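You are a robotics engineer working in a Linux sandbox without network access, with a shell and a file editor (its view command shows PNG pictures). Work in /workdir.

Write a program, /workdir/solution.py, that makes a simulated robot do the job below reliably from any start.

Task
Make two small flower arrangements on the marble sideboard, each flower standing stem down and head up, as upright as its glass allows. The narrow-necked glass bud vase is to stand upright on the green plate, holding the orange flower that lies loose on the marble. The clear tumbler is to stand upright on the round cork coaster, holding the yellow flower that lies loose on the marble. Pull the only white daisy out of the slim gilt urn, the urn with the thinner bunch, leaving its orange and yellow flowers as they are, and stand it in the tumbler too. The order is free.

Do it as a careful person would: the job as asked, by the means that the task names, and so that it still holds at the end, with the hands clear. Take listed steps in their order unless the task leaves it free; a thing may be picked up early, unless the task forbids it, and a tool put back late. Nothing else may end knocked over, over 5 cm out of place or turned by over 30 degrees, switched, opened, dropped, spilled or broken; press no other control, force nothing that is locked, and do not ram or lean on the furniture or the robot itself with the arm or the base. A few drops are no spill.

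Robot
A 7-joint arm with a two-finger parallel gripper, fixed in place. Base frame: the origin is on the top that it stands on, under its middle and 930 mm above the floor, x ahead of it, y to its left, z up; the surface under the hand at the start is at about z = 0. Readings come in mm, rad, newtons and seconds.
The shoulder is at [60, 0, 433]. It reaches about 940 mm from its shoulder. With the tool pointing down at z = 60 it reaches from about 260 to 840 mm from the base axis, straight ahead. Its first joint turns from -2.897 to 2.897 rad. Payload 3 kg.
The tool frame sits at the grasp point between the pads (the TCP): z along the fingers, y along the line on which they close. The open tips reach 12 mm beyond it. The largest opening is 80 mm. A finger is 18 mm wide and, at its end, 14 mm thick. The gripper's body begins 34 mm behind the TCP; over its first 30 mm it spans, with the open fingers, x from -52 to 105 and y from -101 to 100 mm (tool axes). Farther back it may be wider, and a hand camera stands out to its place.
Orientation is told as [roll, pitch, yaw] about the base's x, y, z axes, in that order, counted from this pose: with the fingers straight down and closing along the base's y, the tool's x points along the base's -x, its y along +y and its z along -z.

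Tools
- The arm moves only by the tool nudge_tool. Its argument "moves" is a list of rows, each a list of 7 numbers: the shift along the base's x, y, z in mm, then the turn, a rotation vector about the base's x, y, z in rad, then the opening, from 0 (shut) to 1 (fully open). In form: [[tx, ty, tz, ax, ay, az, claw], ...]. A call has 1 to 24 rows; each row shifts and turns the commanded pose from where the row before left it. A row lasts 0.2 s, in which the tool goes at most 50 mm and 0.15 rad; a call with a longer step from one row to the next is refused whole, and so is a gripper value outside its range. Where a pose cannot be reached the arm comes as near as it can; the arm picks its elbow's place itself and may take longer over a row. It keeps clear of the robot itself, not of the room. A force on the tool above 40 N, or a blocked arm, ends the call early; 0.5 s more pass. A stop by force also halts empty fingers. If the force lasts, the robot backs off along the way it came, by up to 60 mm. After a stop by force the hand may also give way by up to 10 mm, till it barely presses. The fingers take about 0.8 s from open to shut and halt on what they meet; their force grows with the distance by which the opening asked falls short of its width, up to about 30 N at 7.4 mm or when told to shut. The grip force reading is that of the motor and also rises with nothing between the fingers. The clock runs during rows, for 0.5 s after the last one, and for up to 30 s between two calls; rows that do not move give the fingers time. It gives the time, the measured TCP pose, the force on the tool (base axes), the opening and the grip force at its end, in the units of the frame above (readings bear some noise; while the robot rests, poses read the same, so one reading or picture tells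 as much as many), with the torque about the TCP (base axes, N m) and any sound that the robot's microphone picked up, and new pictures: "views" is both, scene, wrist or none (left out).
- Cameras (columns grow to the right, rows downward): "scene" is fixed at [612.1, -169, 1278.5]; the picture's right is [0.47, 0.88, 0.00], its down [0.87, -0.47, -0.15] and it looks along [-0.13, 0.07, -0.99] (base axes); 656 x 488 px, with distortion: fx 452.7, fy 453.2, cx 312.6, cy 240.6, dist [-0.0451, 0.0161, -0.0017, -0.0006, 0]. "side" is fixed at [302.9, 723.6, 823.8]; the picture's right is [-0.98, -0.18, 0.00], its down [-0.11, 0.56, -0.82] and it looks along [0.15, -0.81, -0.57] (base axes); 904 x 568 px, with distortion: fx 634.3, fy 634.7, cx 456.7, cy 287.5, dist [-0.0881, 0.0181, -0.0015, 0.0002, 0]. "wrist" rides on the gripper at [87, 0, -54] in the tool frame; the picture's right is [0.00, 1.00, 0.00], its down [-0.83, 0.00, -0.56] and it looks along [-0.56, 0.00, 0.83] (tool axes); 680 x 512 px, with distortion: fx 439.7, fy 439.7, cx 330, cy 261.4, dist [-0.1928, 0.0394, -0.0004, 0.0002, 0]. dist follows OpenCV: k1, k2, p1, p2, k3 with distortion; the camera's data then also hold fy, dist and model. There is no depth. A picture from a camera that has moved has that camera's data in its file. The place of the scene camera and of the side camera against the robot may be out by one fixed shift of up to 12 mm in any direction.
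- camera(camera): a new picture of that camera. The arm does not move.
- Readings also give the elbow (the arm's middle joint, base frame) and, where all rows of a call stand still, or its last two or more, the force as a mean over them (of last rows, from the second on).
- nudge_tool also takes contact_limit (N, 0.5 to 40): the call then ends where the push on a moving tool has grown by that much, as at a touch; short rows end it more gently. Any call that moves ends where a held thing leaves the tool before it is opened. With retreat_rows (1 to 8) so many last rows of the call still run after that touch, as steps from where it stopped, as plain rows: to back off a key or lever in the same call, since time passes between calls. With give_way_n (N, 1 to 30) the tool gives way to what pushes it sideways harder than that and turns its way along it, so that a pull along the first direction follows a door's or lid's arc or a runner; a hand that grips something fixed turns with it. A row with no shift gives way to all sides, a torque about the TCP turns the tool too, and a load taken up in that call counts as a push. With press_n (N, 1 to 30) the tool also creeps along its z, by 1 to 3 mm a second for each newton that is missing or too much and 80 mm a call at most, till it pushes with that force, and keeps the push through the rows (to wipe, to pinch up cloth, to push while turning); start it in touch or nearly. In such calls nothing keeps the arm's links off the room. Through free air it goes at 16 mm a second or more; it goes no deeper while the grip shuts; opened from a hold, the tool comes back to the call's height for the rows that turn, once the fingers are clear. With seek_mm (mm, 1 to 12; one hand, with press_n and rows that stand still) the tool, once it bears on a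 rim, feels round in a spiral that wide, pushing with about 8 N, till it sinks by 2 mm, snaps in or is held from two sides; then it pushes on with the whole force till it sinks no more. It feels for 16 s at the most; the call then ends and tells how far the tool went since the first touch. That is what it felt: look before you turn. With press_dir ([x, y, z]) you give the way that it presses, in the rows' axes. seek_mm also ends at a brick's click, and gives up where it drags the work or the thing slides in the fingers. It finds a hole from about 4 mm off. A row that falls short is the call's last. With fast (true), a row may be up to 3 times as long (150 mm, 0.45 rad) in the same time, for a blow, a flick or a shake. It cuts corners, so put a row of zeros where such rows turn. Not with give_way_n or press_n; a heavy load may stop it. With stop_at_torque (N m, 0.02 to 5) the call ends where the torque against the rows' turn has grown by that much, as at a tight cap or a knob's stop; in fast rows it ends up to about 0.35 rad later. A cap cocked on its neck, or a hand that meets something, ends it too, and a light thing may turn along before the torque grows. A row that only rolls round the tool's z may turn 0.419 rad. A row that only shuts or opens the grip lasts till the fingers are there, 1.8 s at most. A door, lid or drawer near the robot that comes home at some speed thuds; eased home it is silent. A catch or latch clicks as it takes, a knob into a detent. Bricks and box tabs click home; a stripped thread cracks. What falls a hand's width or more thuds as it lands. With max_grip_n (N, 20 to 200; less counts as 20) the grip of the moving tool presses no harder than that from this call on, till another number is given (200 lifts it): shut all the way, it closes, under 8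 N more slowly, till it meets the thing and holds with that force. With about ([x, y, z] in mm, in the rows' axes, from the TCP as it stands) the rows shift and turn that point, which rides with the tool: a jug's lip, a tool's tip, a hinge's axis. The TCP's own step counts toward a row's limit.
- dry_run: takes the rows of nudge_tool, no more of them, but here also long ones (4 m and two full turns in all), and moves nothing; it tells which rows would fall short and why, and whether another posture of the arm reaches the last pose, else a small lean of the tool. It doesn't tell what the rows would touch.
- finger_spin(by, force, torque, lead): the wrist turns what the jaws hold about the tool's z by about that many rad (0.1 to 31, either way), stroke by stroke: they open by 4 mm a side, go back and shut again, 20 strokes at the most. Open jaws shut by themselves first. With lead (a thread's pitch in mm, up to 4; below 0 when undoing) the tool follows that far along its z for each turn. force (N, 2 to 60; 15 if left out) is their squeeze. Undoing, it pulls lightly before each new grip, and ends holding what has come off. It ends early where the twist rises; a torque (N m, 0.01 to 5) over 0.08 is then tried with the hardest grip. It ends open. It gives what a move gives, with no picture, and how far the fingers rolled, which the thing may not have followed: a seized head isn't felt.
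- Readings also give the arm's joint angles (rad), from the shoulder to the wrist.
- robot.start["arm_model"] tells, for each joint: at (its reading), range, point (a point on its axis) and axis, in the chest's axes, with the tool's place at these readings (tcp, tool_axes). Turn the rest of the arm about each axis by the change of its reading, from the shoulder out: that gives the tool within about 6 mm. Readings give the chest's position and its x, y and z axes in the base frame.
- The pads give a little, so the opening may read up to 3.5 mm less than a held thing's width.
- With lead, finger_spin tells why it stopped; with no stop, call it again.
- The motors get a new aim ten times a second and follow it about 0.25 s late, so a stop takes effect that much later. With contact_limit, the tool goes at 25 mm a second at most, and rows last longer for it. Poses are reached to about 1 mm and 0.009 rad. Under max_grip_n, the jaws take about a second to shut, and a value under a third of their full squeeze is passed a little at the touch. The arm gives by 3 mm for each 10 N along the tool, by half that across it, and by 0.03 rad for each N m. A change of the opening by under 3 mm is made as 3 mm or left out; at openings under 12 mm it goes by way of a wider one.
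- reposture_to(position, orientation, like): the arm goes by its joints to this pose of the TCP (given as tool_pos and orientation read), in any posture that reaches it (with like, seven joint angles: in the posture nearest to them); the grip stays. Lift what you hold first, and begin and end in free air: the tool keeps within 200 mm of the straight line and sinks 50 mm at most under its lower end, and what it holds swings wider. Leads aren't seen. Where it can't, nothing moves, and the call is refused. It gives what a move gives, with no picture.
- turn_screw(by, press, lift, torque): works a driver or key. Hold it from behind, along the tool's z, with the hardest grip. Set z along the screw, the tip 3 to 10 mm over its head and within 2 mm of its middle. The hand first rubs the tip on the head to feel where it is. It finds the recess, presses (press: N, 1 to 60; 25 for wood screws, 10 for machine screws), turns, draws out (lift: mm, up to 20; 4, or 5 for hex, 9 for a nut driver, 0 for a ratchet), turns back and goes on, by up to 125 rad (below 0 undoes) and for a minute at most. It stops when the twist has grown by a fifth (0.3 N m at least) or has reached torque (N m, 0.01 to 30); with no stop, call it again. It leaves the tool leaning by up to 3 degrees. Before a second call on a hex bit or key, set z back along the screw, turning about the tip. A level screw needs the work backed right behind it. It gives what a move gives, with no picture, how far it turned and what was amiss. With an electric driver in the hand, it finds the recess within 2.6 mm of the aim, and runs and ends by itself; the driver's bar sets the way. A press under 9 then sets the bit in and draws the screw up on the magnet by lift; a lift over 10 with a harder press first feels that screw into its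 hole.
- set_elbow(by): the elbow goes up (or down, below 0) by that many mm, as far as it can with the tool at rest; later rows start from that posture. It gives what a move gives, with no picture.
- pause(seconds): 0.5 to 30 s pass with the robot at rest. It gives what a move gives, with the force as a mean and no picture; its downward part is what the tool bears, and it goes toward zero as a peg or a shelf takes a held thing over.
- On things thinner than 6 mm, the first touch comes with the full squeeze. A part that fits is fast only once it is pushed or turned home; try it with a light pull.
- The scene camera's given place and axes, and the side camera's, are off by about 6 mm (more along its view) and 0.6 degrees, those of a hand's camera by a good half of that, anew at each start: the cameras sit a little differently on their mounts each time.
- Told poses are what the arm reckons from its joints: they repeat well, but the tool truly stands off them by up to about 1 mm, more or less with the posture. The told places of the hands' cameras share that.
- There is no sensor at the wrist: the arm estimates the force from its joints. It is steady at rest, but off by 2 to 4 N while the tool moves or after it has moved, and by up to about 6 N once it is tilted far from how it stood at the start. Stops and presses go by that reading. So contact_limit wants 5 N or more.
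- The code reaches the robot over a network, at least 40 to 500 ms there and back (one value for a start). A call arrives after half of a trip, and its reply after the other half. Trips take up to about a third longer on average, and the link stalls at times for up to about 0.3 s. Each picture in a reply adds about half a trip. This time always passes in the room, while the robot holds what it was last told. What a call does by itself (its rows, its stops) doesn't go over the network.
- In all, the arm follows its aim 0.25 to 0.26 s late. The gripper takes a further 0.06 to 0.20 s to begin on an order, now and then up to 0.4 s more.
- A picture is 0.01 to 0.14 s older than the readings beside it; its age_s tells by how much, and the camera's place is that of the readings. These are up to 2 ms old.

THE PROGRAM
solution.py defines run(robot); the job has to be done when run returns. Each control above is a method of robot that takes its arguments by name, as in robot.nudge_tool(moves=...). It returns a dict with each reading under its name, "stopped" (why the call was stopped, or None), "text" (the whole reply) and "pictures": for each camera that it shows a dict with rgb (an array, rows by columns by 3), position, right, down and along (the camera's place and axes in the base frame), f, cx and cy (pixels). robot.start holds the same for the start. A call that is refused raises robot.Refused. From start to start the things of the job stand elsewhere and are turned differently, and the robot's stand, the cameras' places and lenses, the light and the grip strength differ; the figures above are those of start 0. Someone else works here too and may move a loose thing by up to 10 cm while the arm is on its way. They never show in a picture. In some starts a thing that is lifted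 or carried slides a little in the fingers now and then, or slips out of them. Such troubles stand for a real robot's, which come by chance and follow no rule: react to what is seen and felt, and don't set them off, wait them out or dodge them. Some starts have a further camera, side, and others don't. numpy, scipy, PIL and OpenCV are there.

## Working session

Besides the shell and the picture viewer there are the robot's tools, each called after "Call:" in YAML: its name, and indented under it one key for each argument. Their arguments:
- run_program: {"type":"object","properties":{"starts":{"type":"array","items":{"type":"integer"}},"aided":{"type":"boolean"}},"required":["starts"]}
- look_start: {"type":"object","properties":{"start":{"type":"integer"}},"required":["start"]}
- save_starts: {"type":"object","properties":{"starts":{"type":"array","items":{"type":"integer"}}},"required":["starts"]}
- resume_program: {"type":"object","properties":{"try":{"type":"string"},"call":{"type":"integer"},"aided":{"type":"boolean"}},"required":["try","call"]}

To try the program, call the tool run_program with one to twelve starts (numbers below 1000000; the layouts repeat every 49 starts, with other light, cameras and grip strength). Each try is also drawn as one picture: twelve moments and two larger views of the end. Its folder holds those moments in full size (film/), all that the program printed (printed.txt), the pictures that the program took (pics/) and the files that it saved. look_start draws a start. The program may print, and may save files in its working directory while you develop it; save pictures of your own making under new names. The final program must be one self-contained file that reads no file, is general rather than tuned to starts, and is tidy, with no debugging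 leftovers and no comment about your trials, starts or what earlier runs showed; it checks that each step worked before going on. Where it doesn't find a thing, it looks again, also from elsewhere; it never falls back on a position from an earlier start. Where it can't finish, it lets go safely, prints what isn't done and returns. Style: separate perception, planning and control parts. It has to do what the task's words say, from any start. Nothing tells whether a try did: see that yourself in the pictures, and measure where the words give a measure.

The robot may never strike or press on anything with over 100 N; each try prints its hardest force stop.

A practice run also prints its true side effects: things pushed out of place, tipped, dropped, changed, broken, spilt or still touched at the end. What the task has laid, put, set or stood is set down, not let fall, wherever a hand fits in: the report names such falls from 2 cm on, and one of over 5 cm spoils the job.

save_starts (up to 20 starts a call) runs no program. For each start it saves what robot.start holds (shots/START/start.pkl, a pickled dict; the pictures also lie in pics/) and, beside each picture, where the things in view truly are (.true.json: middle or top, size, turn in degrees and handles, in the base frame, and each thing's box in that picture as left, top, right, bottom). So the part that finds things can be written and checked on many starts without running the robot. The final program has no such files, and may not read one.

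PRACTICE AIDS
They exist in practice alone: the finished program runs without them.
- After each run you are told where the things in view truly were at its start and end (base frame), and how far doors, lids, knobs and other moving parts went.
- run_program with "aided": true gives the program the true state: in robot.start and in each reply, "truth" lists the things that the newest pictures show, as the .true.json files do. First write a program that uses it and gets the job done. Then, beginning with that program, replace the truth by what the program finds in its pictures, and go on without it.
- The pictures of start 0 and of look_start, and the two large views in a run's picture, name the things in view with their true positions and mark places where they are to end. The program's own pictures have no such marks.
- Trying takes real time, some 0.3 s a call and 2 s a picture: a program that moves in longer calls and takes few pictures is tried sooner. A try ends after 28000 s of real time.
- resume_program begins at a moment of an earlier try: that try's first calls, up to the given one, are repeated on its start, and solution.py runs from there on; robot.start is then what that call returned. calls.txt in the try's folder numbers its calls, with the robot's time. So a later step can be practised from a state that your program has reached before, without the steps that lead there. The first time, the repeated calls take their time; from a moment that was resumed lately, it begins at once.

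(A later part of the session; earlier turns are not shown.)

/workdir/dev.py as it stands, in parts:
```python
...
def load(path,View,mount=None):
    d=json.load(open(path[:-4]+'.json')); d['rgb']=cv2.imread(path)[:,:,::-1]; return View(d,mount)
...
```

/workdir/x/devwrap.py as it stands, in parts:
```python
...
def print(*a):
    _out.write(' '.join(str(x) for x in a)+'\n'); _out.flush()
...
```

```bash
cd /workdir && cat src/00_head.py src/15_things.py src/36_moves.py
```

```text
"""Makes two small flower arrangements on a marble sideboard.

The parts, in order: geometry, the things and their sizes, perception (pictures
to places), planning (places to motions), control (motions to robot calls) and
the job itself, which looks, acts and checks step by step.
"""

import copy
import heapq
from collections import Counter
from dataclasses import dataclass, field, replace
from functools import cached_property
from itertools import product

import cv2
import numpy as np
from scipy import ndimage, optimize
from scipy.spatial.transform import Rotation


# =============================================================================
# The things and their sizes
# =============================================================================

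@dataclass(frozen=True)
class Round:
    """A round thing, known in pictures by the circle of its upper edge."""
    name: str
    radius: float
    height: float
    floor: float    # height of the face that it carries things on
    rings: tuple    # its outline, as rings: inner, outer, low, high, rounding

    @property
    def depth(self):
        return self.height - self.floor


@dataclass(frozen=True)
class Urn:
    name: str
    looks: tuple    # where petals are, and are not: inner, outer, height, weight
    rings: tuple


@dataclass(frozen=True)
class Kind:
    """A kind of flower. Lengths run along the stem from its tip."""
    name: str
    length: float   # to the middle of the head
    knee: float     # to the bend in the stem
    bend: float
    hold: float     # to where the fingers take it
    most_lean: float    # at which it counts as standing well in its glass

    def points(self, distance):
        """Points of the stem, in the flower's frame."""
        upper = np.maximum(np.asarray(distance, float) - self.knee, 0)
        return np.stack([upper * np.sin(self.bend), 0 * upper, distance - upper * (1 - np.cos(self.bend))], axis=-1)

    def ring(self, distance, radius, count):
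        """Points round the upper stem, in the flower's frame."""
        return self.points(distance) + circle_points(np.zeros(3), radius, count) @ turn([0, 1, 0], self.bend).T


VASE = Round('bud vase', 11.0, 149.7, 12.0, ((0, 15, 0, 68, 20), (0, 0, 60, 138, 14)))
TUMBLER = Round('tumbler', 38.8, 91.2, 12.0, ((0, 38, 0, 90, 3),))
PLATE = Round('green plate', 99.2, 19.5, 6.0, ((0, 96, 0, 4, 3), (75, 97, 0, 17, 3)))
COASTER = Round('cork coaster', 50.3, 3.0, 6.0, ((0, 48, 0, 4, 2),))
SWAY = Round('room that a flower may fall into', 0.0, 0.0, 0.0, ((0, 150, 130, 240, 45),))
SUPPORT = {TUMBLER: COASTER, VASE: PLATE}
OFF_CENTRE = {PLATE: 16.0, COASTER: 13.0}   # how far from its middle a glass may stand
TUMBLER_TAPER, RIM_WIDTH = 0.06, 4.5

SLIM_URN = Urn('slim urn', ((100, 128, 360, 1.0), (72, 92, 235, 0.8), (142, 165, 350, -0.8), (0, 55, 250, -1.0)),
               ((0, 72, 0, 100, 5), (0, 70, 120, 240, 30), (0, 108, 290, 300, 36), (116, 116, 330, 366, 31)))
FULL_URN = Urn('full urn', ((120, 155, 340, 1.0), (0, 45, 5, 0.7), (190, 220, 340, -0.9), (75, 105, 0, -0.4)),
               ((0, 72, 0, 100, 5), (0, 80, 130, 240, 35), (0, 0, 330, 330, 182)))
HOLDER_FLOOR, HOLDER_TOP, BUNCH_TOP = 184.0, 236.0, 397.0
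HOLDER_PLAY = 0.016     # the lean of a stem in its hole of the urn's holder

ORANGE = Kind('orange flower', 222.0, 120.0, 0.0, 172.0, 0.3)
YELLOW = Kind('yellow flower', 222.0, 120.0, 0.0, 172.0, 0.3)
DAISY = Kind('white daisy', 262.0, 120.0, 0.218, 208.0, 0.77)
GLASS_FOR = {DAISY: TUMBLER, YELLOW: TUMBLER, ORANGE: VASE}
STEM_RADIUS, HEAD_RADIUS = 2.5, 33.0
LEAF_DEPTH = 30.0       # the leaves begin this far below the middle of a head
DISC_RISE, DISC_RADIUS = 4.0, 8.5       # the daisy's yellow disc, above the middle of its head
RESTING_HEAD = 22.5     # the middle of a lying flower's head above the marble
MARBLE_DEPTH, WORK_LENGTH = 692.0, 1000.0
MIRROR_FRAME = 62.0     # how far the mirror's frame stands out from the wall
SCONCE_AT = (-690.0, 110.0)     # along the wall from the slim urn, and out from the wall
SCONCE_RING = (0, 290, 590, 1100, 20)


@dataclass
class Flower:
    """A flower's frame has its origin at the tip, z up the stem and x the way that the stem bends."""
    kind: Kind
    frame: np.ndarray

    @classmethod
    def pointing(cls, kind, tip, axis, bend_way):
        return cls(kind, make_pose(tool_axes(axis, np.cross(axis, bend_way)), tip))

    @property
    def tip(self):
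        return self.frame[:3, 3]

    @property
    def axis(self):
        return self.frame[:3, 2]

    @property
    def upper_axis(self):
        return self.axis * np.cos(self.kind.bend) + self.frame[:3, 0] * np.sin(self.kind.bend)

    @property
    def head(self):
        return self.at(self.kind.length)

    def at(self, distance):
        return to_base(self.frame, self.kind.points(distance))

    def moved(self, pose):
        return Flower(self.kind, pose @ self.frame)

    def in_frame(self, pose):
        return self.moved(np.linalg.inv(pose))

    def outline(self):
        """Convex bodies that cover the head and the stem."""
        kind = self.kind
        head = [kind.ring(kind.length + rise, radius, 16) for rise, radius in ((10, 20), (2, 36), (-LEAF_DEPTH, 18))]
        stem = [kind.ring(distance, 3 * STEM_RADIUS, 6) for distance in (0, kind.knee, kind.hold)]
        return [to_base(self.frame, np.vstack(rings)) for rings in (head, stem)]


@dataclass
class Marble:
    """The sideboard's top: a strip between the wall and the front edge."""
    outward: np.ndarray
    front: float

    @property
    def back(self):
        return self.front - MARBLE_DEPTH

    @property
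    def along(self):
        """The way along the wall that lies ahead of the robot."""
        across = np.cross(UP, self.outward)
        return across * np.sign(across[0])

    def holds(self, points, margin=0.0):
        depth = np.asarray(points) @ self.outward
        return (depth > self.back + margin) & (depth < self.front - margin)


@dataclass
class Layout:
    """Where things are believed to be. A place is the middle of a thing's foot."""
    marble: Marble = None
    urns: dict = field(default_factory=dict)
    places: dict = field(default_factory=dict)
    flowers: dict = field(default_factory=dict)
    held: object = None     # the glass, or the kind of flower, that is in the hand

    def surface(self, points):
        """The height of the marble, the coaster or the plate under some points."""
        heights = np.zeros(np.shape(points)[:-1])
        for support in SUPPORT.values():
            if support in self.places:
                out = np.linalg.norm((points - self.places[support])[..., :2], axis=-1) / support.radius
                heights = np.where(out < 1, np.interp(out, [0.65, 1], [support.floor, support.height]), heights)
        return heights

    def floor_of(self, holder):
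        """The middle and the radius of the floor on which stems stand in a glass or urn."""
        if holder is SLIM_URN:
            return self.urns[holder] + UP * HOLDER_FLOOR, 45.0
        return self.places[holder] + UP * holder.floor, 31.0 if holder is TUMBLER else 24.0

    def holder_of(self, flower):
        """The glass or urn that a flower stands in, if any."""
        if flower.axis[2] > 0.5:
            for glass in SUPPORT:
                if glass in self.places and level_gap(flower.tip, self.places[glass]) < 48 and flower.tip[2] < glass.height:
                    return glass
            if flower.tip[2] > HOLDER_FLOOR - 10 and level_gap(flower.tip, self.urns[SLIM_URN]) < 60:
                return SLIM_URN
        return None

    def kinds_in(self, glass):
        return [kind for kind, flower in self.flowers.items() if self.holder_of(flower) is glass]

    def knows(self, thing):
        return thing in self.urns or thing in self.places or thing in self.flowers

    def is_done(self, thing):
        """Whether a glass stands on its support, or a flower upright in its glass."""
        if thing in SUPPORT:
            support = SUPPORT[thing]
            return (self.knows(thing) and self.knows(support)
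                    and level_gap(self.places[thing], self.places[support]) < OFF_CENTRE[support])
        return thing in self.kinds_in(GLASS_FOR[thing]) and angle_between(self.flowers[thing].axis, UP) < thing.most_lean


# =============================================================================
# Planning: where to look from
# =============================================================================

CAMERA_AT, CAMERA_ALONG = np.array([86.7, 0.0, -53.7]), unit([-0.562, 0.0, 0.827])
AROUND = np.radians(np.arange(0, 360, 15))
SIGHT_PAST_FINGERS, SIGHT_PAST_BLOOM = 0.12, 0.39    # how far above the picture's middle to aim


def camera_pose(eye, along, right, raised=SIGHT_PAST_FINGERS):
    """The tool pose that puts the wrist camera at a point, sighting along a direction."""
    sideways = np.array([0.0, 1.0, 0.0])
    axes = tool_axes(along, right) @ tool_axes(turn(sideways, raised) @ CAMERA_ALONG, sideways).T
    return make_pose(axes, eye - axes @ CAMERA_AT)


def lookout_pose(azimuth):
    """A pose high and close to the robot's own axis, from which it sees as far as it can reach."""
    return camera_pose(heading(azimuth) * 280 + UP * 800, leaning(azimuth, 0.42), heading(azimuth), 0.15)


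def look_options(layout, target, distance, hand, tilts, ignore=(), unlike=(), raised=SIGHT_PAST_FINGERS):
    """Poses from which the wrist camera sees a target with bare marble behind it.

    Sights like those of some earlier views are avoided; things to ignore may be in the way of the sight.
    """
    room, sight_room = room_of(layout), room_of(layout, [*ignore, PLATE, COASTER])
    options = []
    for tilt, tilt_cost in tilts:
        for azimuth in AROUND[::2] if tilt else AROUND[:1]:
            along = leaning(azimuth, tilt)
            eye, ground = target - along * distance, target + along * target[2] / np.cos(tilt)
            if eye @ layout.marble.along < 60:
                continue
            line = np.linspace(eye, ground, 30)
            gap = min(sight_room.distance(line).min(), stand_distance(line).min() + 20)
            cost = tilt_cost + 3 * np.clip(1 - gap / 60, 0, 2) ** 2 + 3 * (not layout.marble.holds(ground, 30))
            cost += sum(8 * max(1 - angle_between(along, target - view.eye) / 0.7, 0) for view in unlike)
            for roll in AROUND[::3]:
                right = turn(along, roll) @ heading(azimuth + np.pi / 2)
                pose = camera_pose(eye, along, right, raised)
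                same_roll = sum(0.5 * (1 + right @ view.pose[:3, 0]) for view in unlike[-2:])
                options.append(Manoeuvre([Leg(pose, room, hand)], cost + same_roll + 0.3 * (1 + pose[2, 2])))
    return options


# =============================================================================
# Planning: moving a glass
# =============================================================================

APPROACH_OPENING = {VASE: 64.0, TUMBLER: 36.0}
SPINS = np.radians([0, 25, -25, 50, -50, 80, -80, 110, -110, 145, -145])
HOOK_DEPTH, HOOK_PULL = 16.0, 22.0      # how far a finger reaches past the tumbler's rim, and then draws it


@dataclass
class Grip:
    """The poses by which the open hand comes to shut on a glass, and the one in which it would hold it upright."""
    poses: list
    opening: float
    upright: np.ndarray
    cost: float


def glass_approach(glass, grip):
    """The two poses by which the open hand comes to a grip, and leaves it."""
    if glass is VASE:
        return shifted(grip, -grip[:3, 2] * 50 + UP * 20), shifted(grip, -grip[:3, 2] * 25)
    return shifted(grip, -grip[:3, 2] * 30 + UP * 40), shifted(grip, UP * 30)


def on_wall(foot, axes, outward):
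    """The tool pose, near some axes, that holds the tumbler's wall on one side."""
    axes = turn(np.cross(UP, outward), TUMBLER_TAPER) @ axes
    return make_pose(axes, foot + outward * (TUMBLER.radius - 1.6) + UP * (TUMBLER.height - 11) - axes[:, 2] * PAD_MIDDLE)


def plain_grips(glass, foot):
    """Grips on the vase's neck or the tumbler's wall. The hand tilts so that its camera keeps looking down on the rim."""
    for azimuth, tilt in product(AROUND, np.radians([0, 15, 25, 35, 45, 55] + [68, 80] * (glass is VASE))):
        axes = tool_axes(leaning(azimuth, tilt), heading(azimuth - np.pi / 2))
        on_neck = make_pose(axes, foot + UP * (glass.height - 20) - axes[:, 2] * PAD_MIDDLE)
        for pose in [on_neck] if glass is VASE else [on_wall(foot, axes, side * axes[:, 1]) for side in (1, -1)]:
            yield Grip([*glass_approach(glass, pose), pose], APPROACH_OPENING[glass], pose, 1.2 * (tilt - 0.2) ** 2)


def hooking_grips(foot):
    """Grips on a far-off tumbler: a finger of the wide open hand hooks the near rim and tips the glass into the hand."""
    for aside, tilt, side in product(np.radians([0, 12, -12, 24, -24]), np.radians([38, 44]), (1, -1)):
        azimuth = bearing(foot - SHOULDER) + aside
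        away, along = heading(azimuth), leaning(azimuth, tilt)
        axes = tool_axes(along, away * side)
        rim = foot + UP * TUMBLER.height - away * (TUMBLER.radius - 3.0)
        hook = make_pose(axes, rim - axes[:, 1] * side * FULL_OPENING / 2 + along * (HOOK_DEPTH - TIP_REACH))
        poses = [shifted(hook, shift) for shift in (UP * 60 - away * 25, UP * 35, 0.0, -away * HOOK_PULL)]
        yield Grip(poses, FULL_OPENING, on_wall(foot, tool_axes(-UP, away * side), -away), 4.0)


def glass_picks(layout, glass, goal):
    """Legs: those of a grip, and the glass lifted."""
    foot, contents = layout.places[glass], layout.kinds_in(glass)
    whole_room, room, free_room = room_of(layout), room_of(layout, [glass]), room_of(layout, [glass, *contents])
    options = []
    for grip in [*plain_grips(glass, foot), *(hooking_grips(foot) if glass is TUMBLER and not contents else ())]:
        open_hand, full_hand = Hand(grip.opening), Hand(20.0, glass_load(layout, glass, grip.upright), near_top=True)
        at_goal = min(0.15 * spin ** 2 + stretch_cost(greatest_bend(carried(grip.upright, foot, goal, spin))) for spin in SPINS)
        legs = [Leg(pose, room if k else whole_room, open_hand) for k, pose in enumerate(grip.poses)]
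        options.append(Manoeuvre(legs + [Leg(shifted(grip.poses[-1], UP * 20), free_room, full_hand)], grip.cost + at_goal / 2, grip))
    return options


def carried(pose, foot, place, spin):
    """The tool's pose once the foot of the glass that it holds is at a place, spun about the upright."""
    return shifted(turned_about(pose, about_z(spin), foot), place - foot)


def glass_carries(layout, glass, held, load, pose, goal):
    """Ways to carry a glass upright to a goal, no higher than need be; held is its frame in the tool frame.

    Some first draw it back, from afar or from under a bunch.
    The last four legs: over the goal, set down, and two by which the open hand leaves.
    """
    carrying, setting, leaving = Hand(20.0, load, near_top=True), Hand(20.0), Hand(APPROACH_OPENING[glass])
    aloft = [glass, *layout.kinds_in(glass)]
    room, low_room = room_of(layout, aloft), room_of(layout, [*aloft, PLATE, COASTER])
    axis, foot = (pose @ held)[:3, 2:].T
    upright, across = turned_about(pose, turn_between(axis, UP), foot), unit(np.cross(goal - foot, UP))
    options = []
    for spin in SPINS:
        down = carried(upright, foot, goal, spin)
        far, near = glass_approach(glass, down)
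        ending = [Leg(down, room, setting), Leg(near, room, leaving), Leg(far, room, leaving)]
        if not np.isfinite(least_cost(Manoeuvre(ending))):
            continue
        for height, detour, drawn in product((40.0, 80.0, 125.0, 185.0), (0, 70, -70, 140, -140), (0, 50, 170)):
            start, end = at_height(foot - heading(bearing(pose[:3, 2])) * drawn, height), at_height(goal, height)
            middle = (start + end) / 2 + across * detour
            route = [start, (start + middle) / 2, middle, (middle + end) / 2, end]
            legs = [Leg(carried(upright, foot, place, spin * k / 4), room if drawn and not k else low_room, carrying)
                    for k, place in enumerate(route)]
            cost = 0.15 * spin ** 2 + (height - 40) / 25 + (abs(detour) + drawn) / 150 + 5 * (not layout.marble.holds(middle, 60))
            options.append(Manoeuvre([Leg(pose, low_room, setting)] + legs + ending, cost))
    return options


def held_frame(grip, foot):
    """The frame of a glass in that of the tool that holds it."""
    return np.linalg.inv(shifted(grip.upright, -foot))


def plan_glass_pick(layout, glass, goal, now, failed=()):
    """The pick from which a glass can best be carried to a goal."""
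    def carry(pick):
        held, load = held_frame(pick.note, layout.places[glass]), glass_load(layout, glass, pick.note.upright)
        return cheapest(glass_carries(layout, glass, held, load, pick.poses[-1], goal), pick.last_joints, stay=True)
    return best_with_sequel(ranked(shunning(glass_picks(layout, glass, goal), failed), now, 16), carry)


# =============================================================================
# Planning: moving a flower
# =============================================================================

STEM_OPENING = 32.0
OPEN_TIPS = np.array([(x, side * (STEM_OPENING / 2 + 14), TIP_REACH) for x in (-9, 9) for side in (-1, 1)])
DAISY_HOLD_IN_URN = 218.0
HOVER = 4.0     # the height of a stem's tip over a glass's floor while it is moved sideways


@dataclass(frozen=True)
class Seat:
    """How a flower is brought to rest in its glass. Radii count towards the wall that it leans on."""
    tip_radius: float
    lean: float
    way_in: tuple       # the tip's radius above the glass, low in it, and before the last slow stretch


# The straight yellow flower stays up by the tumbler's wall if no gap is left there: it is eased a little beyond it.
# The daisy's bent stem is steady only across the tumbler, with its tip in the floor's far corner and its bend down.
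SEATS = {ORANGE: Seat(0.0, 0.0, (0.0, 0.0, 0.0)),
         YELLOW: Seat(33.7, 0.055, (12.0, 20.0, 27.0)),
         DAISY: Seat(-30.5, 0.68, (-4.0, -25.0, -29.0))}
AS_PICKED = Flower.pointing(YELLOW, [-YELLOW.hold, 0, PAD_MIDDLE], np.array([1.0, 0, 0]), UP)


@dataclass
class Stance:
    """A flower as it is to stand, and the way from its glass's axis to the wall that it rests on."""
    flower: Flower
    out: np.ndarray
    cost: float = 0.0


def stem_grip(flower, distance, axes):
    return make_pose(axes, flower.at(distance) - axes[:, 2] * PAD_MIDDLE)


def stem_picks(layout, flower):
    """Picks of a flower that lies, or leans in a glass, with the camera on the side of its head.

    Legs: before the stem, at it, and two by which the flower comes free of the marble or the glass.
    """
    glass, stem = layout.holder_of(flower), flower.upper_axis
    room, hand = room_of(layout, [flower.kind]), Hand(STEM_OPENING, near_top=glass is None)
    square = tool_axes(-np.cross(stem, np.cross(UP, stem)), np.cross(stem, UP))
    rolls = np.radians([0, 12, -12, 24, -24]) if glass is None else wrap(AROUND)
    options = []
    for pitch in np.radians([0, 10, -10, 20]):
        for roll in rolls:
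            for nearer in (0.0, 10.0):
                axes = turn(stem, roll) @ turn(square[:, 1], -pitch) @ square
                grip = stem_grip(flower, flower.kind.hold - nearer, axes)
                tips = to_base(grip, OPEN_TIPS)
                raised = max((layout.surface(tips) + 2.0 - tips[:, 2]).max(), 0.0)
                if raised > 5.0:
                    continue
                grip = shifted(grip, -axes[:, 2] * raised)
                full = Hand(5.0, NO_LOAD if glass else flower_load(flower.in_frame(grip)), near_top=True)
                loose = shifted(grip, flower.axis * 22 + UP * 6 if glass else UP * 35)
                free = shifted(loose, UP * (glass.depth if glass else 35))
                legs = [Leg(shifted(grip, -axes[:, 2] * 70), room, hand), Leg(grip, room, hand),
                        Leg(loose, room, hand), Leg(free, room, full)]
                cost = 12 * pitch ** 2 + (8 if glass is None else 1) * roll ** 2 + nearer / 10 + raised / 3
                options.append(Manoeuvre(legs, cost))
    return options


def urn_picks(layout, daisy):
    """Picks of the daisy's stem from over the middle of the bunch, with the camera on top.

    Legs: before the stem, at it, drawn out of the holder, above the bunch.
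    """
    room, hand = room_of(layout, [DAISY]), Hand(STEM_OPENING)
    options = []
    for aside in np.radians([0, 8, -8, 16, -16, 25, -25]):
        azimuth = bearing(daisy.frame[:3, 0]) + aside
        for pitch in np.radians([30, 34, 38, 42]):
            along = leaning(azimuth, np.pi / 2 - pitch)
            grip = stem_grip(daisy, DAISY_HOLD_IN_URN, tool_axes(along, np.cross(along, daisy.upper_axis)))
            lifts = [HOLDER_TOP - HOLDER_FLOOR + 15, BUNCH_TOP - HOLDER_FLOOR + 25]
            poses = [shifted(grip, -heading(azimuth) * 35 + UP * 14), grip] + [shifted(grip, UP * lift) for lift in lifts]
            options.append(Manoeuvre([Leg(pose, room, hand) for pose in poses], 3 * aside ** 2 + 6 * (pitch - np.radians(30))))
    return options


def plan_flower_pick(layout, flower, now, failed=()):
    picks = urn_picks if layout.holder_of(flower) is SLIM_URN else stem_picks
    return cheapest(shunning(picks(layout, flower), failed), now)


def realigned(poses, old, new):
    """Poses that were planned round one estimate of a flower, moved to another."""
    hold = old.at(old.kind.hold)
    motion = shifted(turned_about(np.eye(4), turn_between(old.upper_axis, new.upper_axis), hold), new.at(new.kind.hold) - hold)
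    return [motion @ pose for pose in poses]


def pinched(held):
    """A flower in the tool frame, once the closing pads have turned and pushed its stem into their plane."""
    stem = held.upper_axis
    between = held.head + stem * ((UP * PAD_MIDDLE - held.head) @ stem)
    motion = turned_about(np.eye(4), turn_between(stem, stem * [1, 0, 1]), between)
    return held.moved(shifted(motion, -between * [0, 1, 0]))


def crowding(layout, flower):
    """How unwelcome it is that a flower in the tumbler is so near to the other one, or to the vase."""
    low, cost = np.linspace(0, 100, 11), 0.0
    for other in (layout.flowers[kind] for kind in layout.kinds_in(TUMBLER)):
        stems = np.linalg.norm(flower.at(low)[:, None] - other.at(low), axis=-1).min()
        cost += 20 * max(1 - stems / 28, 0) ** 2 + 3 * (max(95 - level_gap(flower.head, other.head), 0) / 20) ** 2
    if layout.knows(VASE):
        cost += 6 * max(1 - level_gap(flower.head, layout.places[VASE]) / 260, 0) ** 2
    return cost + 4 * (not layout.marble.holds(flower.head, 60))


def stances(layout, held):
    """The ways in which a held flower may stand in its glass; the yellow one best with the pads square to the wall."""
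    kind, glass, seat = held.kind, GLASS_FOR[held.kind], SEATS[held.kind]
    floor = layout.places[glass] + UP * glass.floor
    fingers = bearing(held.frame[2, :2])
    found = []
    for azimuth in AROUND:
        out = heading(azimuth)
        tip, axis = floor + out * seat.tip_radius, -leaning(azimuth + np.pi, seat.lean)
        for spin in np.radians([0, 15, -15, 40, -40, 180, 165, -165, 140, -140]) if kind is YELLOW else [fingers]:
            flower = Flower.pointing(kind, tip, axis, heading(azimuth + spin - fingers))
            cost = crowding(layout, flower) if glass is TUMBLER else 0.0
            found.append(Stance(flower, out, cost + 14 * np.sin(spin) ** 2 * (kind is YELLOW)))
    return found


def insertion(layout, held, stance, rooms=None):
    """Legs: the tip above the glass, low in it, hovering over its floor, and at its place."""
    kind, seat = held.kind, SEATS[held.kind]
    room, open_room = rooms or insertion_rooms(layout, kind)
    down = stance.flower.frame @ np.linalg.inv(held.frame)
    above, low, hovering = (shifted(down, stance.out * (radius - seat.tip_radius) + UP * height)
                            for radius, height in zip(seat.way_in, (GLASS_FOR[kind].depth + 24, 14.0, HOVER)))
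    full, upper = Hand(5.0, flower_load(held), True), Hand(5.0, flower_load(held, kind.hold))
    legs = [Leg(above, open_room, full), Leg(low, open_room, full), Leg(hovering, room, upper), Leg(down, room, upper)]
    return Manoeuvre(legs, stance.cost, stance)


def insertion_rooms(layout, kind):
    return room_of(layout, [kind]), room_of(layout, [kind, GLASS_FOR[kind], PLATE, COASTER])


def retreats(layout, kind, pose):
    """Ways for the wide open hand to leave a flower; the yellow one back and down, out from under a head that might sink."""
    room, hand, options = room_of(layout, [kind]), Hand(), []
    back = -pose[:3, 2]
    if kind is not YELLOW:
        clear = shifted(pose, back * 75)
        return [Manoeuvre([Leg(stop, room, hand) for stop in (pose, clear, shifted(clear, UP * rise))], (130 - rise) / 60)
                for rise in (130.0, 90.0, 50.0)]
    for sink in (45.0, 25.0, 0.0):
        clear = shifted(pose, heading(bearing(back)) * 75 - UP * sink)
        for aside in (0.0, 0.35, -0.35, 0.7, -0.7):
            for length in (140.0, 100.0, 60.0, 10.0):
                away = shifted(clear, heading(bearing(back) + aside) * length)
                legs = [Leg(stop, room, hand) for stop in (pose, clear, away, shifted(away, UP * (130 + sink)))]
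                options.append(Manoeuvre(legs, 2 * aside ** 2 + (45 - sink) / 30 + (140 - length) / 50))
    return options


def plan_insertion(layout, held, now):
    """The best way to stand a held flower in its glass and to get away; the daisy leaves room for the yellow flower."""
    def sequel(option):
        retreat = cheapest(retreats(layout, held.kind, option.poses[-1]), option.last_joints, stay=True)
        if retreat and held.kind is DAISY and not layout.is_done(YELLOW):
            after = replace(layout, flowers={DAISY: option.note.flower})
            second = plan_insertion(after, AS_PICKED, option.joints)
            retreat.cost += second.cost / 2 if second else 20.0
        return retreat
    rooms = insertion_rooms(layout, held.kind)
    options = [insertion(layout, held, stance, rooms) for stance in stances(layout, held)]
    return best_with_sequel(ranked(options, now, 10), sequel, 0.3)


def lay_downs(layout, held):
    """Ways to lay a held flower on the bare marble. Legs: above its place, at it, the open hand risen."""
    room, full = room_of(layout), Hand(5.0, flower_load(held), near_top=True)
    in_tool, span = tool_axes(held.head - held.tip, np.array([0, 1.0, 0])), norm(held.head - held.tip)
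    options = []
    for tip in Chart.over(layout.marble, 90.0).points.reshape(-1, 3) + UP * STEM_RADIUS:
        for azimuth in AROUND[::3]:
            chord = heading(azimuth) * span + UP * (RESTING_HEAD - STEM_RADIUS)
            if layout.marble.holds([tip, tip + chord], 90).all():
                axes = tool_axes(chord, heading(azimuth - np.pi / 2)) @ in_tool.T
                down = make_pose(axes, tip - axes @ held.tip)
                above = shifted(down, UP * 70)
                options.append(Manoeuvre([Leg(above, room, full), Leg(down, room, full), Leg(above, room, Hand(STEM_OPENING))]))
    return options
```

```bash
cd /workdir && ls runs | awk -F_ '{print $1}' | uniq -c | tr '\n' ' '; echo; for f in x/stand.py x/wall.py x/seat.py; do echo "## $f"; ls -la $f; head -60 $f; done
```

```text
      1 004       1 005       1 006       1 007       1 008       1 009       1 010       1 011       1 012       1 013       1 014       1 015       2 016       6 017      12 018       6 019       1 020       1 021       2 022       4 023       6 024       6 025       3 026       6 027       1 028       1 029       1 030       8 031       1 032       1 033       8 034      12 035      12 036      12 037       3 038       6 039      12 040 
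## x/stand.py
-rw-r--r-- 1 agent agent 1846 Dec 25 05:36 x/stand.py

_pr=print
def print(*a):
    if str(a[0]).startswith('#'): _pr(*a)
def _state(j,label):
    j.view('scene' if label=='end' else 'wrist'); th=_log[-1]['things']; tb=_true['tumbler']; out=j.stance.out; side=np.cross(UP,out)
    t=[t for t in th if t['name']=='spare silk marigold' and level_gap(t['centre'],tb)<90]
    if not t: return f'{label} -'
    t=t[0]; c=np.array(t['centre'])-tb
    return f"{label} {t['tilt']}({c@out:.0f},{c@side:.0f})"
_ins=insertion
def insertion(layout,held,stance,rooms=None):
    _J[0].stance=stance
    return _ins(layout,held,stance,rooms)
_lg=Handler.let_go
def _let_go(self,opening):
    if self.layout.held is not YELLOW: return _lg(self,opening)
    s=[_state(self,'held')]; _lg(self,opening); s.append(_state(self,'open')); self.arm.robot.pause(seconds=3); s.append(_state(self,'3s')); self.arm.robot.pause(seconds=8); s.append(_state(self,'11s'))
    self.notes=s
Handler.let_go=_let_go
def run(robot):
    j=Job(robot)
    try:
        j.attempt(j.search,None); j.attempt(j.pick_glass,TUMBLER); j.attempt(j.place_glass,TUMBLER)
        for at_floor,at_rim in PARAMS:
            TUMBLER_STANCE[YELLOW]=(at_floor,at_rim)
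            j.attempt(j.inspect,TUMBLER)
            j.layout.is_done=lambda t:False
            j.attempt(j.pick_flower,YELLOW); del j.layout.is_done
            if not j.layout.held: print('# no pick'); continue
            j.notes=[]; j.attempt(j.insert_flower,YELLOW)
            if j.layout.held: print('# no insertion'); break
            print('#',at_floor,at_rim,'az %.0f fingers %.0f'%(np.degrees(bearing(j.stance.out)),np.degrees(wrap(bearing(j.arm.pose[:3,2])-bearing(j.stance.out)))),*j.notes,_state(j,'end'))
    except Exception: print('#',traceback.format_exc())
    finally: pickle.dump(_log,open('log.pkl','wb'))
PARAMS=[(28,34.3),(30.5,35),(32,36.5),(26,35),(22,35)]
## x/wall.py
-rw-r--r-- 1 agent agent 813 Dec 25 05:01 x/wall.py

def run(robot):
    _J[0]=j=Job(robot)
    try:
        j.attempt(j.search,None)
        m=j.layout.marble; urn=j.layout.urns[SLIM_URN]
        print(m.outward,m.back,urn)
        for along,tx in ((150,-250),(420,-250),(300,450),(450,1100),(650,1100)):
            eye=m.along*along+m.outward*(m.front-20)+UP*720
            target=m.along*(urn@m.along+tx)+m.outward*(m.back+80)+UP*850
            d=unit(target-eye)
            opts=[Manoeuvre([Leg(camera_pose(eye,d,turn(d,r)@unit(np.cross(d,UP)),0.1),j.room,j.hand)],abs(r)) for r in (0,.5,-.5,1.5,-1.5)]
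            try:
                j.begin(cheapest(opts,j.arm.joints),'wall'); j.view()
            except Setback as s: print(s)
    except Exception: print(traceback.format_exc())
    finally: print('END t',_t()); pickle.dump(_log,open('log.pkl','wb'))
## x/seat.py
-rw-r--r-- 1 agent agent 3429 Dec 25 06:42 x/seat.py

_pr=print
def say(*a): _pr('#',*a)
def _state(j,stance,name='spare silk marigold',camera='wrist'):
    j.view(camera); th=_log[-1]['things']; tb=_true['tumbler']; out=stance.out; side=np.cross(UP,out)
    t=[t for t in th if t['name']==name and 'centre' in t and level_gap(t['centre'],tb)<100 and t['centre'][2]>60]
    if not t: return 99,'-'
    t=t[0]; c=np.array(t['centre'])-tb
    return t['tilt'],f"{t['tilt']}({c@out:.0f},{c@side:.0f})"
MODE=['T1']
_stances=stances
def stances(layout,held):
    S=_stances(layout,held)
    if held.kind is not YELLOW: return S
    keep=[]
    for s in S:
        y=(s.flower.frame@np.linalg.inv(held.frame))[:3,1]@s.out
        if (abs(y)>0.95) if MODE[0]=='T2' else (abs(y)<0.1): keep.append(Stance(s.flower,s.out,0.0))
    return keep
def restance(layout,held,old):
    return min(stances(layout,held),key=lambda s:norm(s.out-old.out)+norm(s.flower.frame[:3,0]-old.flower.frame[:3,0]))
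def slow_open(arm):
    rows=[]
    for w in np.arange(3.3,30,3.3): rows+=[[0.]*6+[w/80]]*2
    arm.reading=arm.robot.nudge_tool(moves=rows); arm.asked_opening=29.7
def run(robot):
    j=Job(robot); arm=j.arm
    try:
        j.attempt(j.search,None); j.attempt(j.pick_glass,TUMBLER); j.attempt(j.place_glass,TUMBLER)
        stance=None
        for mode,at_floor,at_rim in PARAMS:
            TUMBLER_STANCE[YELLOW]=(at_floor,at_rim)
            try:
                if j.layout.held and mode!=MODE[0]:
                    arm.move([shifted(arm.pose,UP*100)],10.0); stance=None
                MODE[0]=mode
                for _ in range(2):
                    if not j.layout.held:
                        stance=None
                        if j.observer.missing: j.attempt(j.search,None)
                        j.attempt(j.inspect,TUMBLER)
                        j.layout.is_done=lambda t:False
                        if j.layout.knows(YELLOW): j.attempt(j.pick_flower,YELLOW)
                        del j.layout.is_done
                if not j.layout.held: say('no pick'); break
                stance=j.approach_glass(YELLOW) if stance is None else restance(j.layout,j.flower,stance)
                j.view('scene'); g0=_true['tumbler'].copy()
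                j.seat_flower(stance); j.way_out=[]
                f=j.flower.moved(arm.pose); M=np.array([stance.out,np.cross(UP,stance.out)])
                s=[f'tip {M@(f.tip-g0)} rim {M@(f.at(79)-g0)} z {f.tip[2]-18:.1f} held',_state(j,stance)[1]]
                if mode=='T2': slow_open(arm)
                arm.set_opening(STEM_OPENING); s.append(_state(j,stance)[1]); robot.pause(seconds=5); tilt,txt=_state(j,stance); 
                j.view('scene'); s+=[txt,f"glass {M@(_true['tumbler']-g0)}"]
                say(mode,at_floor,at_rim,'az %.0f fing %.0f'%(np.degrees(bearing(stance.out)),np.degrees(wrap(bearing(arm.pose[:3,2])-bearing(stance.out)))),*s)
                if tilt<9:
                    arm.set_opening(0.0); j.follow_flower(); arm.move([shifted(arm.pose,UP*10-stance.out*6)],3.0)
                else:
                    j.leave_flower(YELLOW)
            except Setback as s:
                say('setback',s); j.back_out(); stance=None
```

```bash
cd /workdir && grep -n "TUMBLER_STANCE\|SEATS =" -A3 src_024/*.py src_031/*.py | cut -c1-220 | head -50; for r in runs/0{08,09,10,11,12,13,14,15}_* runs/016_* runs/020_* runs/021_* runs/02[89]_* runs/030_*; do echo "$r $(grep -h 'TUMBLER_STANCE =\|^PARAMS\|^SEATS\|^LEAN\|^STANCE' $r/solution.py | cut -c1-150 | tr '\n' ' ')"; done
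```

```text
src_024/36_moves.py:148:TUMBLER_STANCE = {YELLOW: (31.5, 36.8), DAISY: (22.5, 36.3)}
src_024/36_moves.py-149-MOST_RIGHTING_COST = 14.0
src_024/36_moves.py-150-SPLAY = 0.1     # extra lean on the way down, which keeps two heads apart
src_024/36_moves.py-151-
--
src_024/36_moves.py:239:    at_floor, at_rim = TUMBLER_STANCE[kind]
src_024/36_moves.py-240-    fingers = 0.0 if kind.bend else bearing(held.frame[2, :2])
src_024/36_moves.py-241-    found = []
src_024/36_moves.py-242-    for azimuth in AROUND:
runs/008_start0 
runs/009_start0 
runs/010_start0 
runs/011_start0 
runs/012_start0 
runs/013_start0 
runs/014_start0 
runs/015_start0 
runs/016_start1 TUMBLER_STANCE = {YELLOW: (28.0, 34.0), DAISY: (21.5, 34.3)} 
runs/016_start2 TUMBLER_STANCE = {YELLOW: (28.0, 34.0), DAISY: (21.5, 34.3)} 
runs/020_start1 TUMBLER_STANCE = {YELLOW: (28.0, 34.3), DAISY: (19.5, 34.3)} 
runs/021_start0 TUMBLER_STANCE = {YELLOW: (28.0, 34.3), DAISY: (19.5, 34.3)} 
runs/028_start0 
runs/029_start3 
runs/030_start4 
```

```bash
cd /workdir && cat > t32.py <<'E'
import sys,glob,pickle,numpy as np
for d in sorted(sum([glob.glob(f'runs/{r}_*') for r in sys.argv[1:]],[])):
    try: L=pickle.load(open(d+'/log.pkl','rb'))
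    except Exception as e: continue
    s=[];last=None;was=False
    for e in L:
        t=[t for t in e['things'] if t['name']=='silk daisy' and 'centre' in t and t['centre'][2]<200]
        if e['held']=='white daisy': was=True
        if not t or not was: continue
        t=t[0]; k=(t.get('tilt'),e['held']=='white daisy')
        if k!=last: s.append(f"{e['t']:.0f}s:{'H' if k[1] else ''}{k[0]}"); last=k
        tl=e['t']
    print(d[5:],' '.join(s),f'..{tl:.0f}' if s else '')
E
python3 t32.py 016 017 018 019 020 021 022 023 024 025 026 027 028 029 030 031 | cut -c1-260
```

```text
Traceback (most recent call last):
  File "/workdir/t32.py", line 7, in <module>
    t=[t for t in e['things'] if t['name']=='silk daisy' and 'centre' in t and t['centre'][2]<200]
                  ~^^^^^^^^^^
KeyError: 'things'
```

```bash
cd /workdir && sed -i "s/for t in e\['things'\]/for t in e.get('things',[])/; s/e\['held'\]/e.get('held')/g" t32.py && python3 t32.py 016 017 018 019 020 021 022 023 024 025 026 027 028 029 030 031 | cut -c1-260
```

```text
Traceback (most recent call last):
  File "/workdir/t32.py", line 8, in <module>
    if e.get('held')=='white daisy': was=True
       ^^^^^^^^^^^^^^^^^^^^^^^^^^^^
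ValueError: The truth value of an array with more than one element is ambiguous. Use a.any() or a.all()
```

```bash
cd /workdir && sed -i "s/e.get('held')=='white daisy'/str(e.get('held'))=='white daisy'/g" t32.py && python3 t32.py 016 017 018 019 020 021 022 023 024 025 026 027 028 029 030 031 | cut -c1-260
```

```text
016_start1  
016_start2  
017_start1  
017_start2  
017_start3  
017_start4  
017_start5  
017_start6  
018_start0  
018_start10  
018_start13  
018_start14  
018_start17  
018_start21  
018_start26  
018_start34  
018_start42  
018_start45  
018_start52  
018_start7  
020_start1  
021_start0  
022_start1 563s:78 ..875
022_start2 284s:H16 287s:H14 290s:H16 293s:H9 312s:9 498s:97 ..1107
023_start1  
023_start2  
023_start3  
023_start4  
024_start1 287s:H17 289s:H15 291s:H16 294s:H10 311s:10 ..412
024_start2 280s:H15 284s:H8 303s:40 ..559
024_start3 273s:H13 275s:H11 277s:H14 280s:H12 283s:H6 286s:H12 308s:40 357s:39 414s:H39 451s:H15 454s:H16 456s:H17 458s:H18 461s:H12 481s:39 538s:40 547s:39 662s:H39 665s:H38 699s:H20 701s:H18 704s:H13 706s:H14 709s:H12 711s:H16 732s:95 807s:H95 811s:H96 848s
024_start4 327s:79 ..604
024_start5 270s:H16 274s:H10 294s:40 ..692
024_start6 250s:H17 254s:H11 272s:10 ..417
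025_start1  
025_start2  
025_start3  
025_start5  
025_start6  
025_start7  
026_start1  
026_start3  
026_start7  
027_start0 174s:H10 182s:H9 197s:13 276s:40 324s:H39 348s:H10 371s:11 462s:104 ..646
027_start3 175s:H9 199s:9 275s:46 365s:H47 390s:H10 414s:78 485s:H78 510s:H10 530s:10 597s:41 650s:H41 677s:H9 703s:107 ..994
027_start4 195s:H9 220s:9 314s:20 334s:37 372s:H37 433s:79 466s:H79 533s:79 567s:H79 642s:79 678s:H79 753s:79 796s:H79 866s:79 ..978
027_start7 162s:H14 165s:H13 172s:H14 187s:80 ..580
027_start8 210s:H9 236s:10 ..468
027_start9 194s:H10 223s:10 300s:11 317s:12 ..436
031_start0 147s:H10 158s:H14 171s:14 ..262
031_start10  
031_start13 129s:H9 139s:H10 152s:10 242s:43 ..270
031_start14 175s:82 207s:H81 ..212
031_start17 155s:H9 168s:H10 184s:10 270s:19 298s:48 ..309
031_start3 132s:H9 154s:9 ..255
031_start8 153s:H9 167s:H12 181s:41 221s:H41 254s:H10 257s:H9 268s:H10 281s:10 ..291
031_start9 157s:H15 160s:H11 164s:H14 174s:H13 178s:H16 193s:78 ..262
```

```bash
cd /workdir && awk '/^pick_flower white daisy/,/^pick_glass/' runs/040_start45/dev.txt | cut -c1-230 | head -90
```

```text
pick_flower white daisy t 111 cpu 8 mount [-0.1 -0.4 -4.6  0.   0.1 -0. ]
   [20 look<study] t 118 open 31.4
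   [21 look<study] t 124 open 31.4
      match white daisy slim urn 2 0.44 0.86 tilt 0.9 tip [-9.5 13.7  0. ] true tilt 1 off [ 21.7 -18.6 -20.5]
   [22 pick_flower] t 131 open 31.4
      shows_flower True
      match white daisy slim urn 3 0.42 0.90 tilt 0.9 tip [-9.7 13.   0. ] true tilt 1 off [ 21.5 -19.2 -20.5]
   [23 pick_flower] t 137 open 2.6
insert_flower white daisy t 143 cpu 9 mount [-0.1 -0.4 -4.6  0.   0.1 -0. ]
   [24 follow_flower<approach_glass] t 143 open 1.9
      track [ -1.3   0.  -10.4  -0.   -5.5] 0.14 tilt 11.6 true tilt 6 off [ 30.9 -34.5 -10.1]
   [25 look<locate] t 149 open 1.9
      spot tumbler True [ 665.9 -180.7    6. ] err [-0.1  0.3]
   [26 follow_flower<approach_glass] t 150 open 1.9
      track [ -1.3   0.  -10.4  -0.   -5.5] 0.10 tilt 64.8 true tilt 59 off [ 26.8 -23.9  31.1]
   [27 follow_flower<approach_glass] t 156 open 1.9
      track [ -1.3   0.  -10.4  -0.   -5.5] 0.13 tilt 38.9 true tilt 33 off [45.7 -7.6 12.7]
   [28 follow_flower<steer] t 162 open 1.5
      track [  1.4   0.2 -12.3  -0.8  -0.7] 0.13 tilt 40.8 true tilt 41 off [ 36.  -12.2  10.8]
   [29 follow_flower<steer] t 164 open 1.5
      track [  2.    0.1 -12.4  -0.5  -0. ] 0.13 tilt 39.1 true tilt 40 off [ 34.2 -14.    9.2]
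   [30 follow_flower<steer] t 166 open 1.5
      track [  2.2  -0.  -12.2  -0.4   0.3] 0.13 tilt 38.9 true tilt 40 off [ 34.1 -13.4   8.8]
   [31 follow_flower<steer] t 168 open 1.5
      track [ -3.2  -0.3 -17.4  -0.8  -3.8] 0.14 tilt 43.9 true tilt 41 off [ 44.  -10.3  15.3]
   [32 follow_flower<steer] t 171 open 1.5
      CHANGED tumbler [ 665. -182.   52.] -> [ 662. -182.   53.] 2
      track [  0.7   0.  -20.5   0.2  -2.1] 0.12 tilt 42.2 true tilt 41 off [ 38.6 -12.5  12.8]
   [33 follow_flower<steer] t 174 open 1.5
      track [  3.1  -0.  -17.4   0.3   2.3] 0.14 tilt 35.9 true tilt 40 off [ 30.6 -10.8   5.2]
   [34 follow_flower<steer] t 176 open 1.5
      CHANGED tumbler [ 663. -182.   52.] -> [ 667. -181.   52.] 1
      track [  3.6   0.  -15.8   0.1   0.6] 0.14 tilt 36.9 true tilt 41 off [30.2 -6.4  7.3]
Setback: a move ended early (stopped in row 10: the force on the tool changed by as much as was asked; the commanded pose now lies on the row's line, as far along as the tool got).
insert_flower white daisy t 185 cpu 16 mount [-0.1 -0.4 -4.7  0.   0.1 -0. ]
   [35 follow_flower<approach_glass] t 185 open 1.9
      CHANGED tumbler [ 667. -181.   52.] -> [ 674. -183.   52.] 0
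      track [ -1.1  -0.  -24.1   0.1  -6.6] 0.14 tilt 53.3 true tilt 47 off [42.1 -2.7 24.8]
   [36 look<locate] t 191 open 1.9
      spot tumbler True [ 674.1 -183.2    6. ] err [ 0.1 -0.2]
   [37 follow_flower<approach_glass] t 192 open 1.9
      track [ -1.1  -0.  -24.1   0.1  -6.6] 0.08 tilt 78.6 true tilt 73 off [-10.9  26.1  40.4]
   [38 follow_flower<approach_glass] t 196 open 1.9
      track [ -1.1  -0.  -24.1   0.1  -6.6] 0.11 tilt 39.1 true tilt 33 off [25.8 39.4 13.2]
   [39 follow_flower<steer] t 202 open 1.5
      track [ -0.1  -0.1 -26.7   0.   -8.2] 0.13 tilt 41.5 true tilt 39 off [27.3 31.5 12.2]
   [40 follow_flower<steer] t 204 open 1.5
      track [  3.3  -0.  -20.6  -0.1   0.2] 0.13 tilt 32.7 true tilt 39 off [20.3 20.6  2.5]
   [41 follow_flower<steer] t 207 open 1.9
      CHANGED tumbler [ 673. -185.   52.] -> [ 677. -178.   52.] 0
      track [  3.2   0.1 -21.4  -0.1  -3.8] 0.14 tilt 39.8 true tilt 44 off [20.  23.2  7.5]
   [42 follow_flower<steer] t 209 open 1.9
      track [  3.5  -0.  -20.    0.1  -0.5] 0.14 tilt 37.5 true tilt 43 off [19.1 21.4  5.7]
   [43 follow_flower<steer] t 212 open 1.9
      CHANGED tumbler [ 677. -178.   52.] -> [ 679. -173.   52.] 0
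      track [  3.5   0.2 -20.7  -0.2  -3.2] 0.15 tilt 39.6 true tilt 45 off [19.1 22.3  6.9]
   [44 follow_flower<steer] t 214 open 1.9
      track [  3.3   0.1 -20.8  -0.1  -0.5] 0.14 tilt 39.1 true tilt 44 off [19.5 23.1  6.3]
   [45 follow_flower<seat_flower] t 216 open 1.9
      track [  3.2   0.2 -21.5  -0.4  -3.8] 0.14 tilt 39.8 true tilt 45 off [18.1 23.4  7.3]
inspect tumbler t 223 cpu 20 mount [-0.1 -0.4 -4.7  0.   0.1 -0. ]
   [46 look<locate] t 228 open 79.9
      spot tumbler True [ 679.7 -171.9    6. ] err [-0.3  0.1]
   [47 look<locate] t 235 open 79.9
      spot tumbler True [ 679.6 -171.8    6. ] err [-0.4  0.2]
      match white daisy tumbler 2 0.67 0.58 tilt 39.9 tip [13.9 28.8  1. ] true tilt 41 off [22.2 30.6  1.8]
pick_glass tumbler t 235 cpu 20 mount [-0.1 -0.5 -4.7  0.   0.1 -0. ]
```

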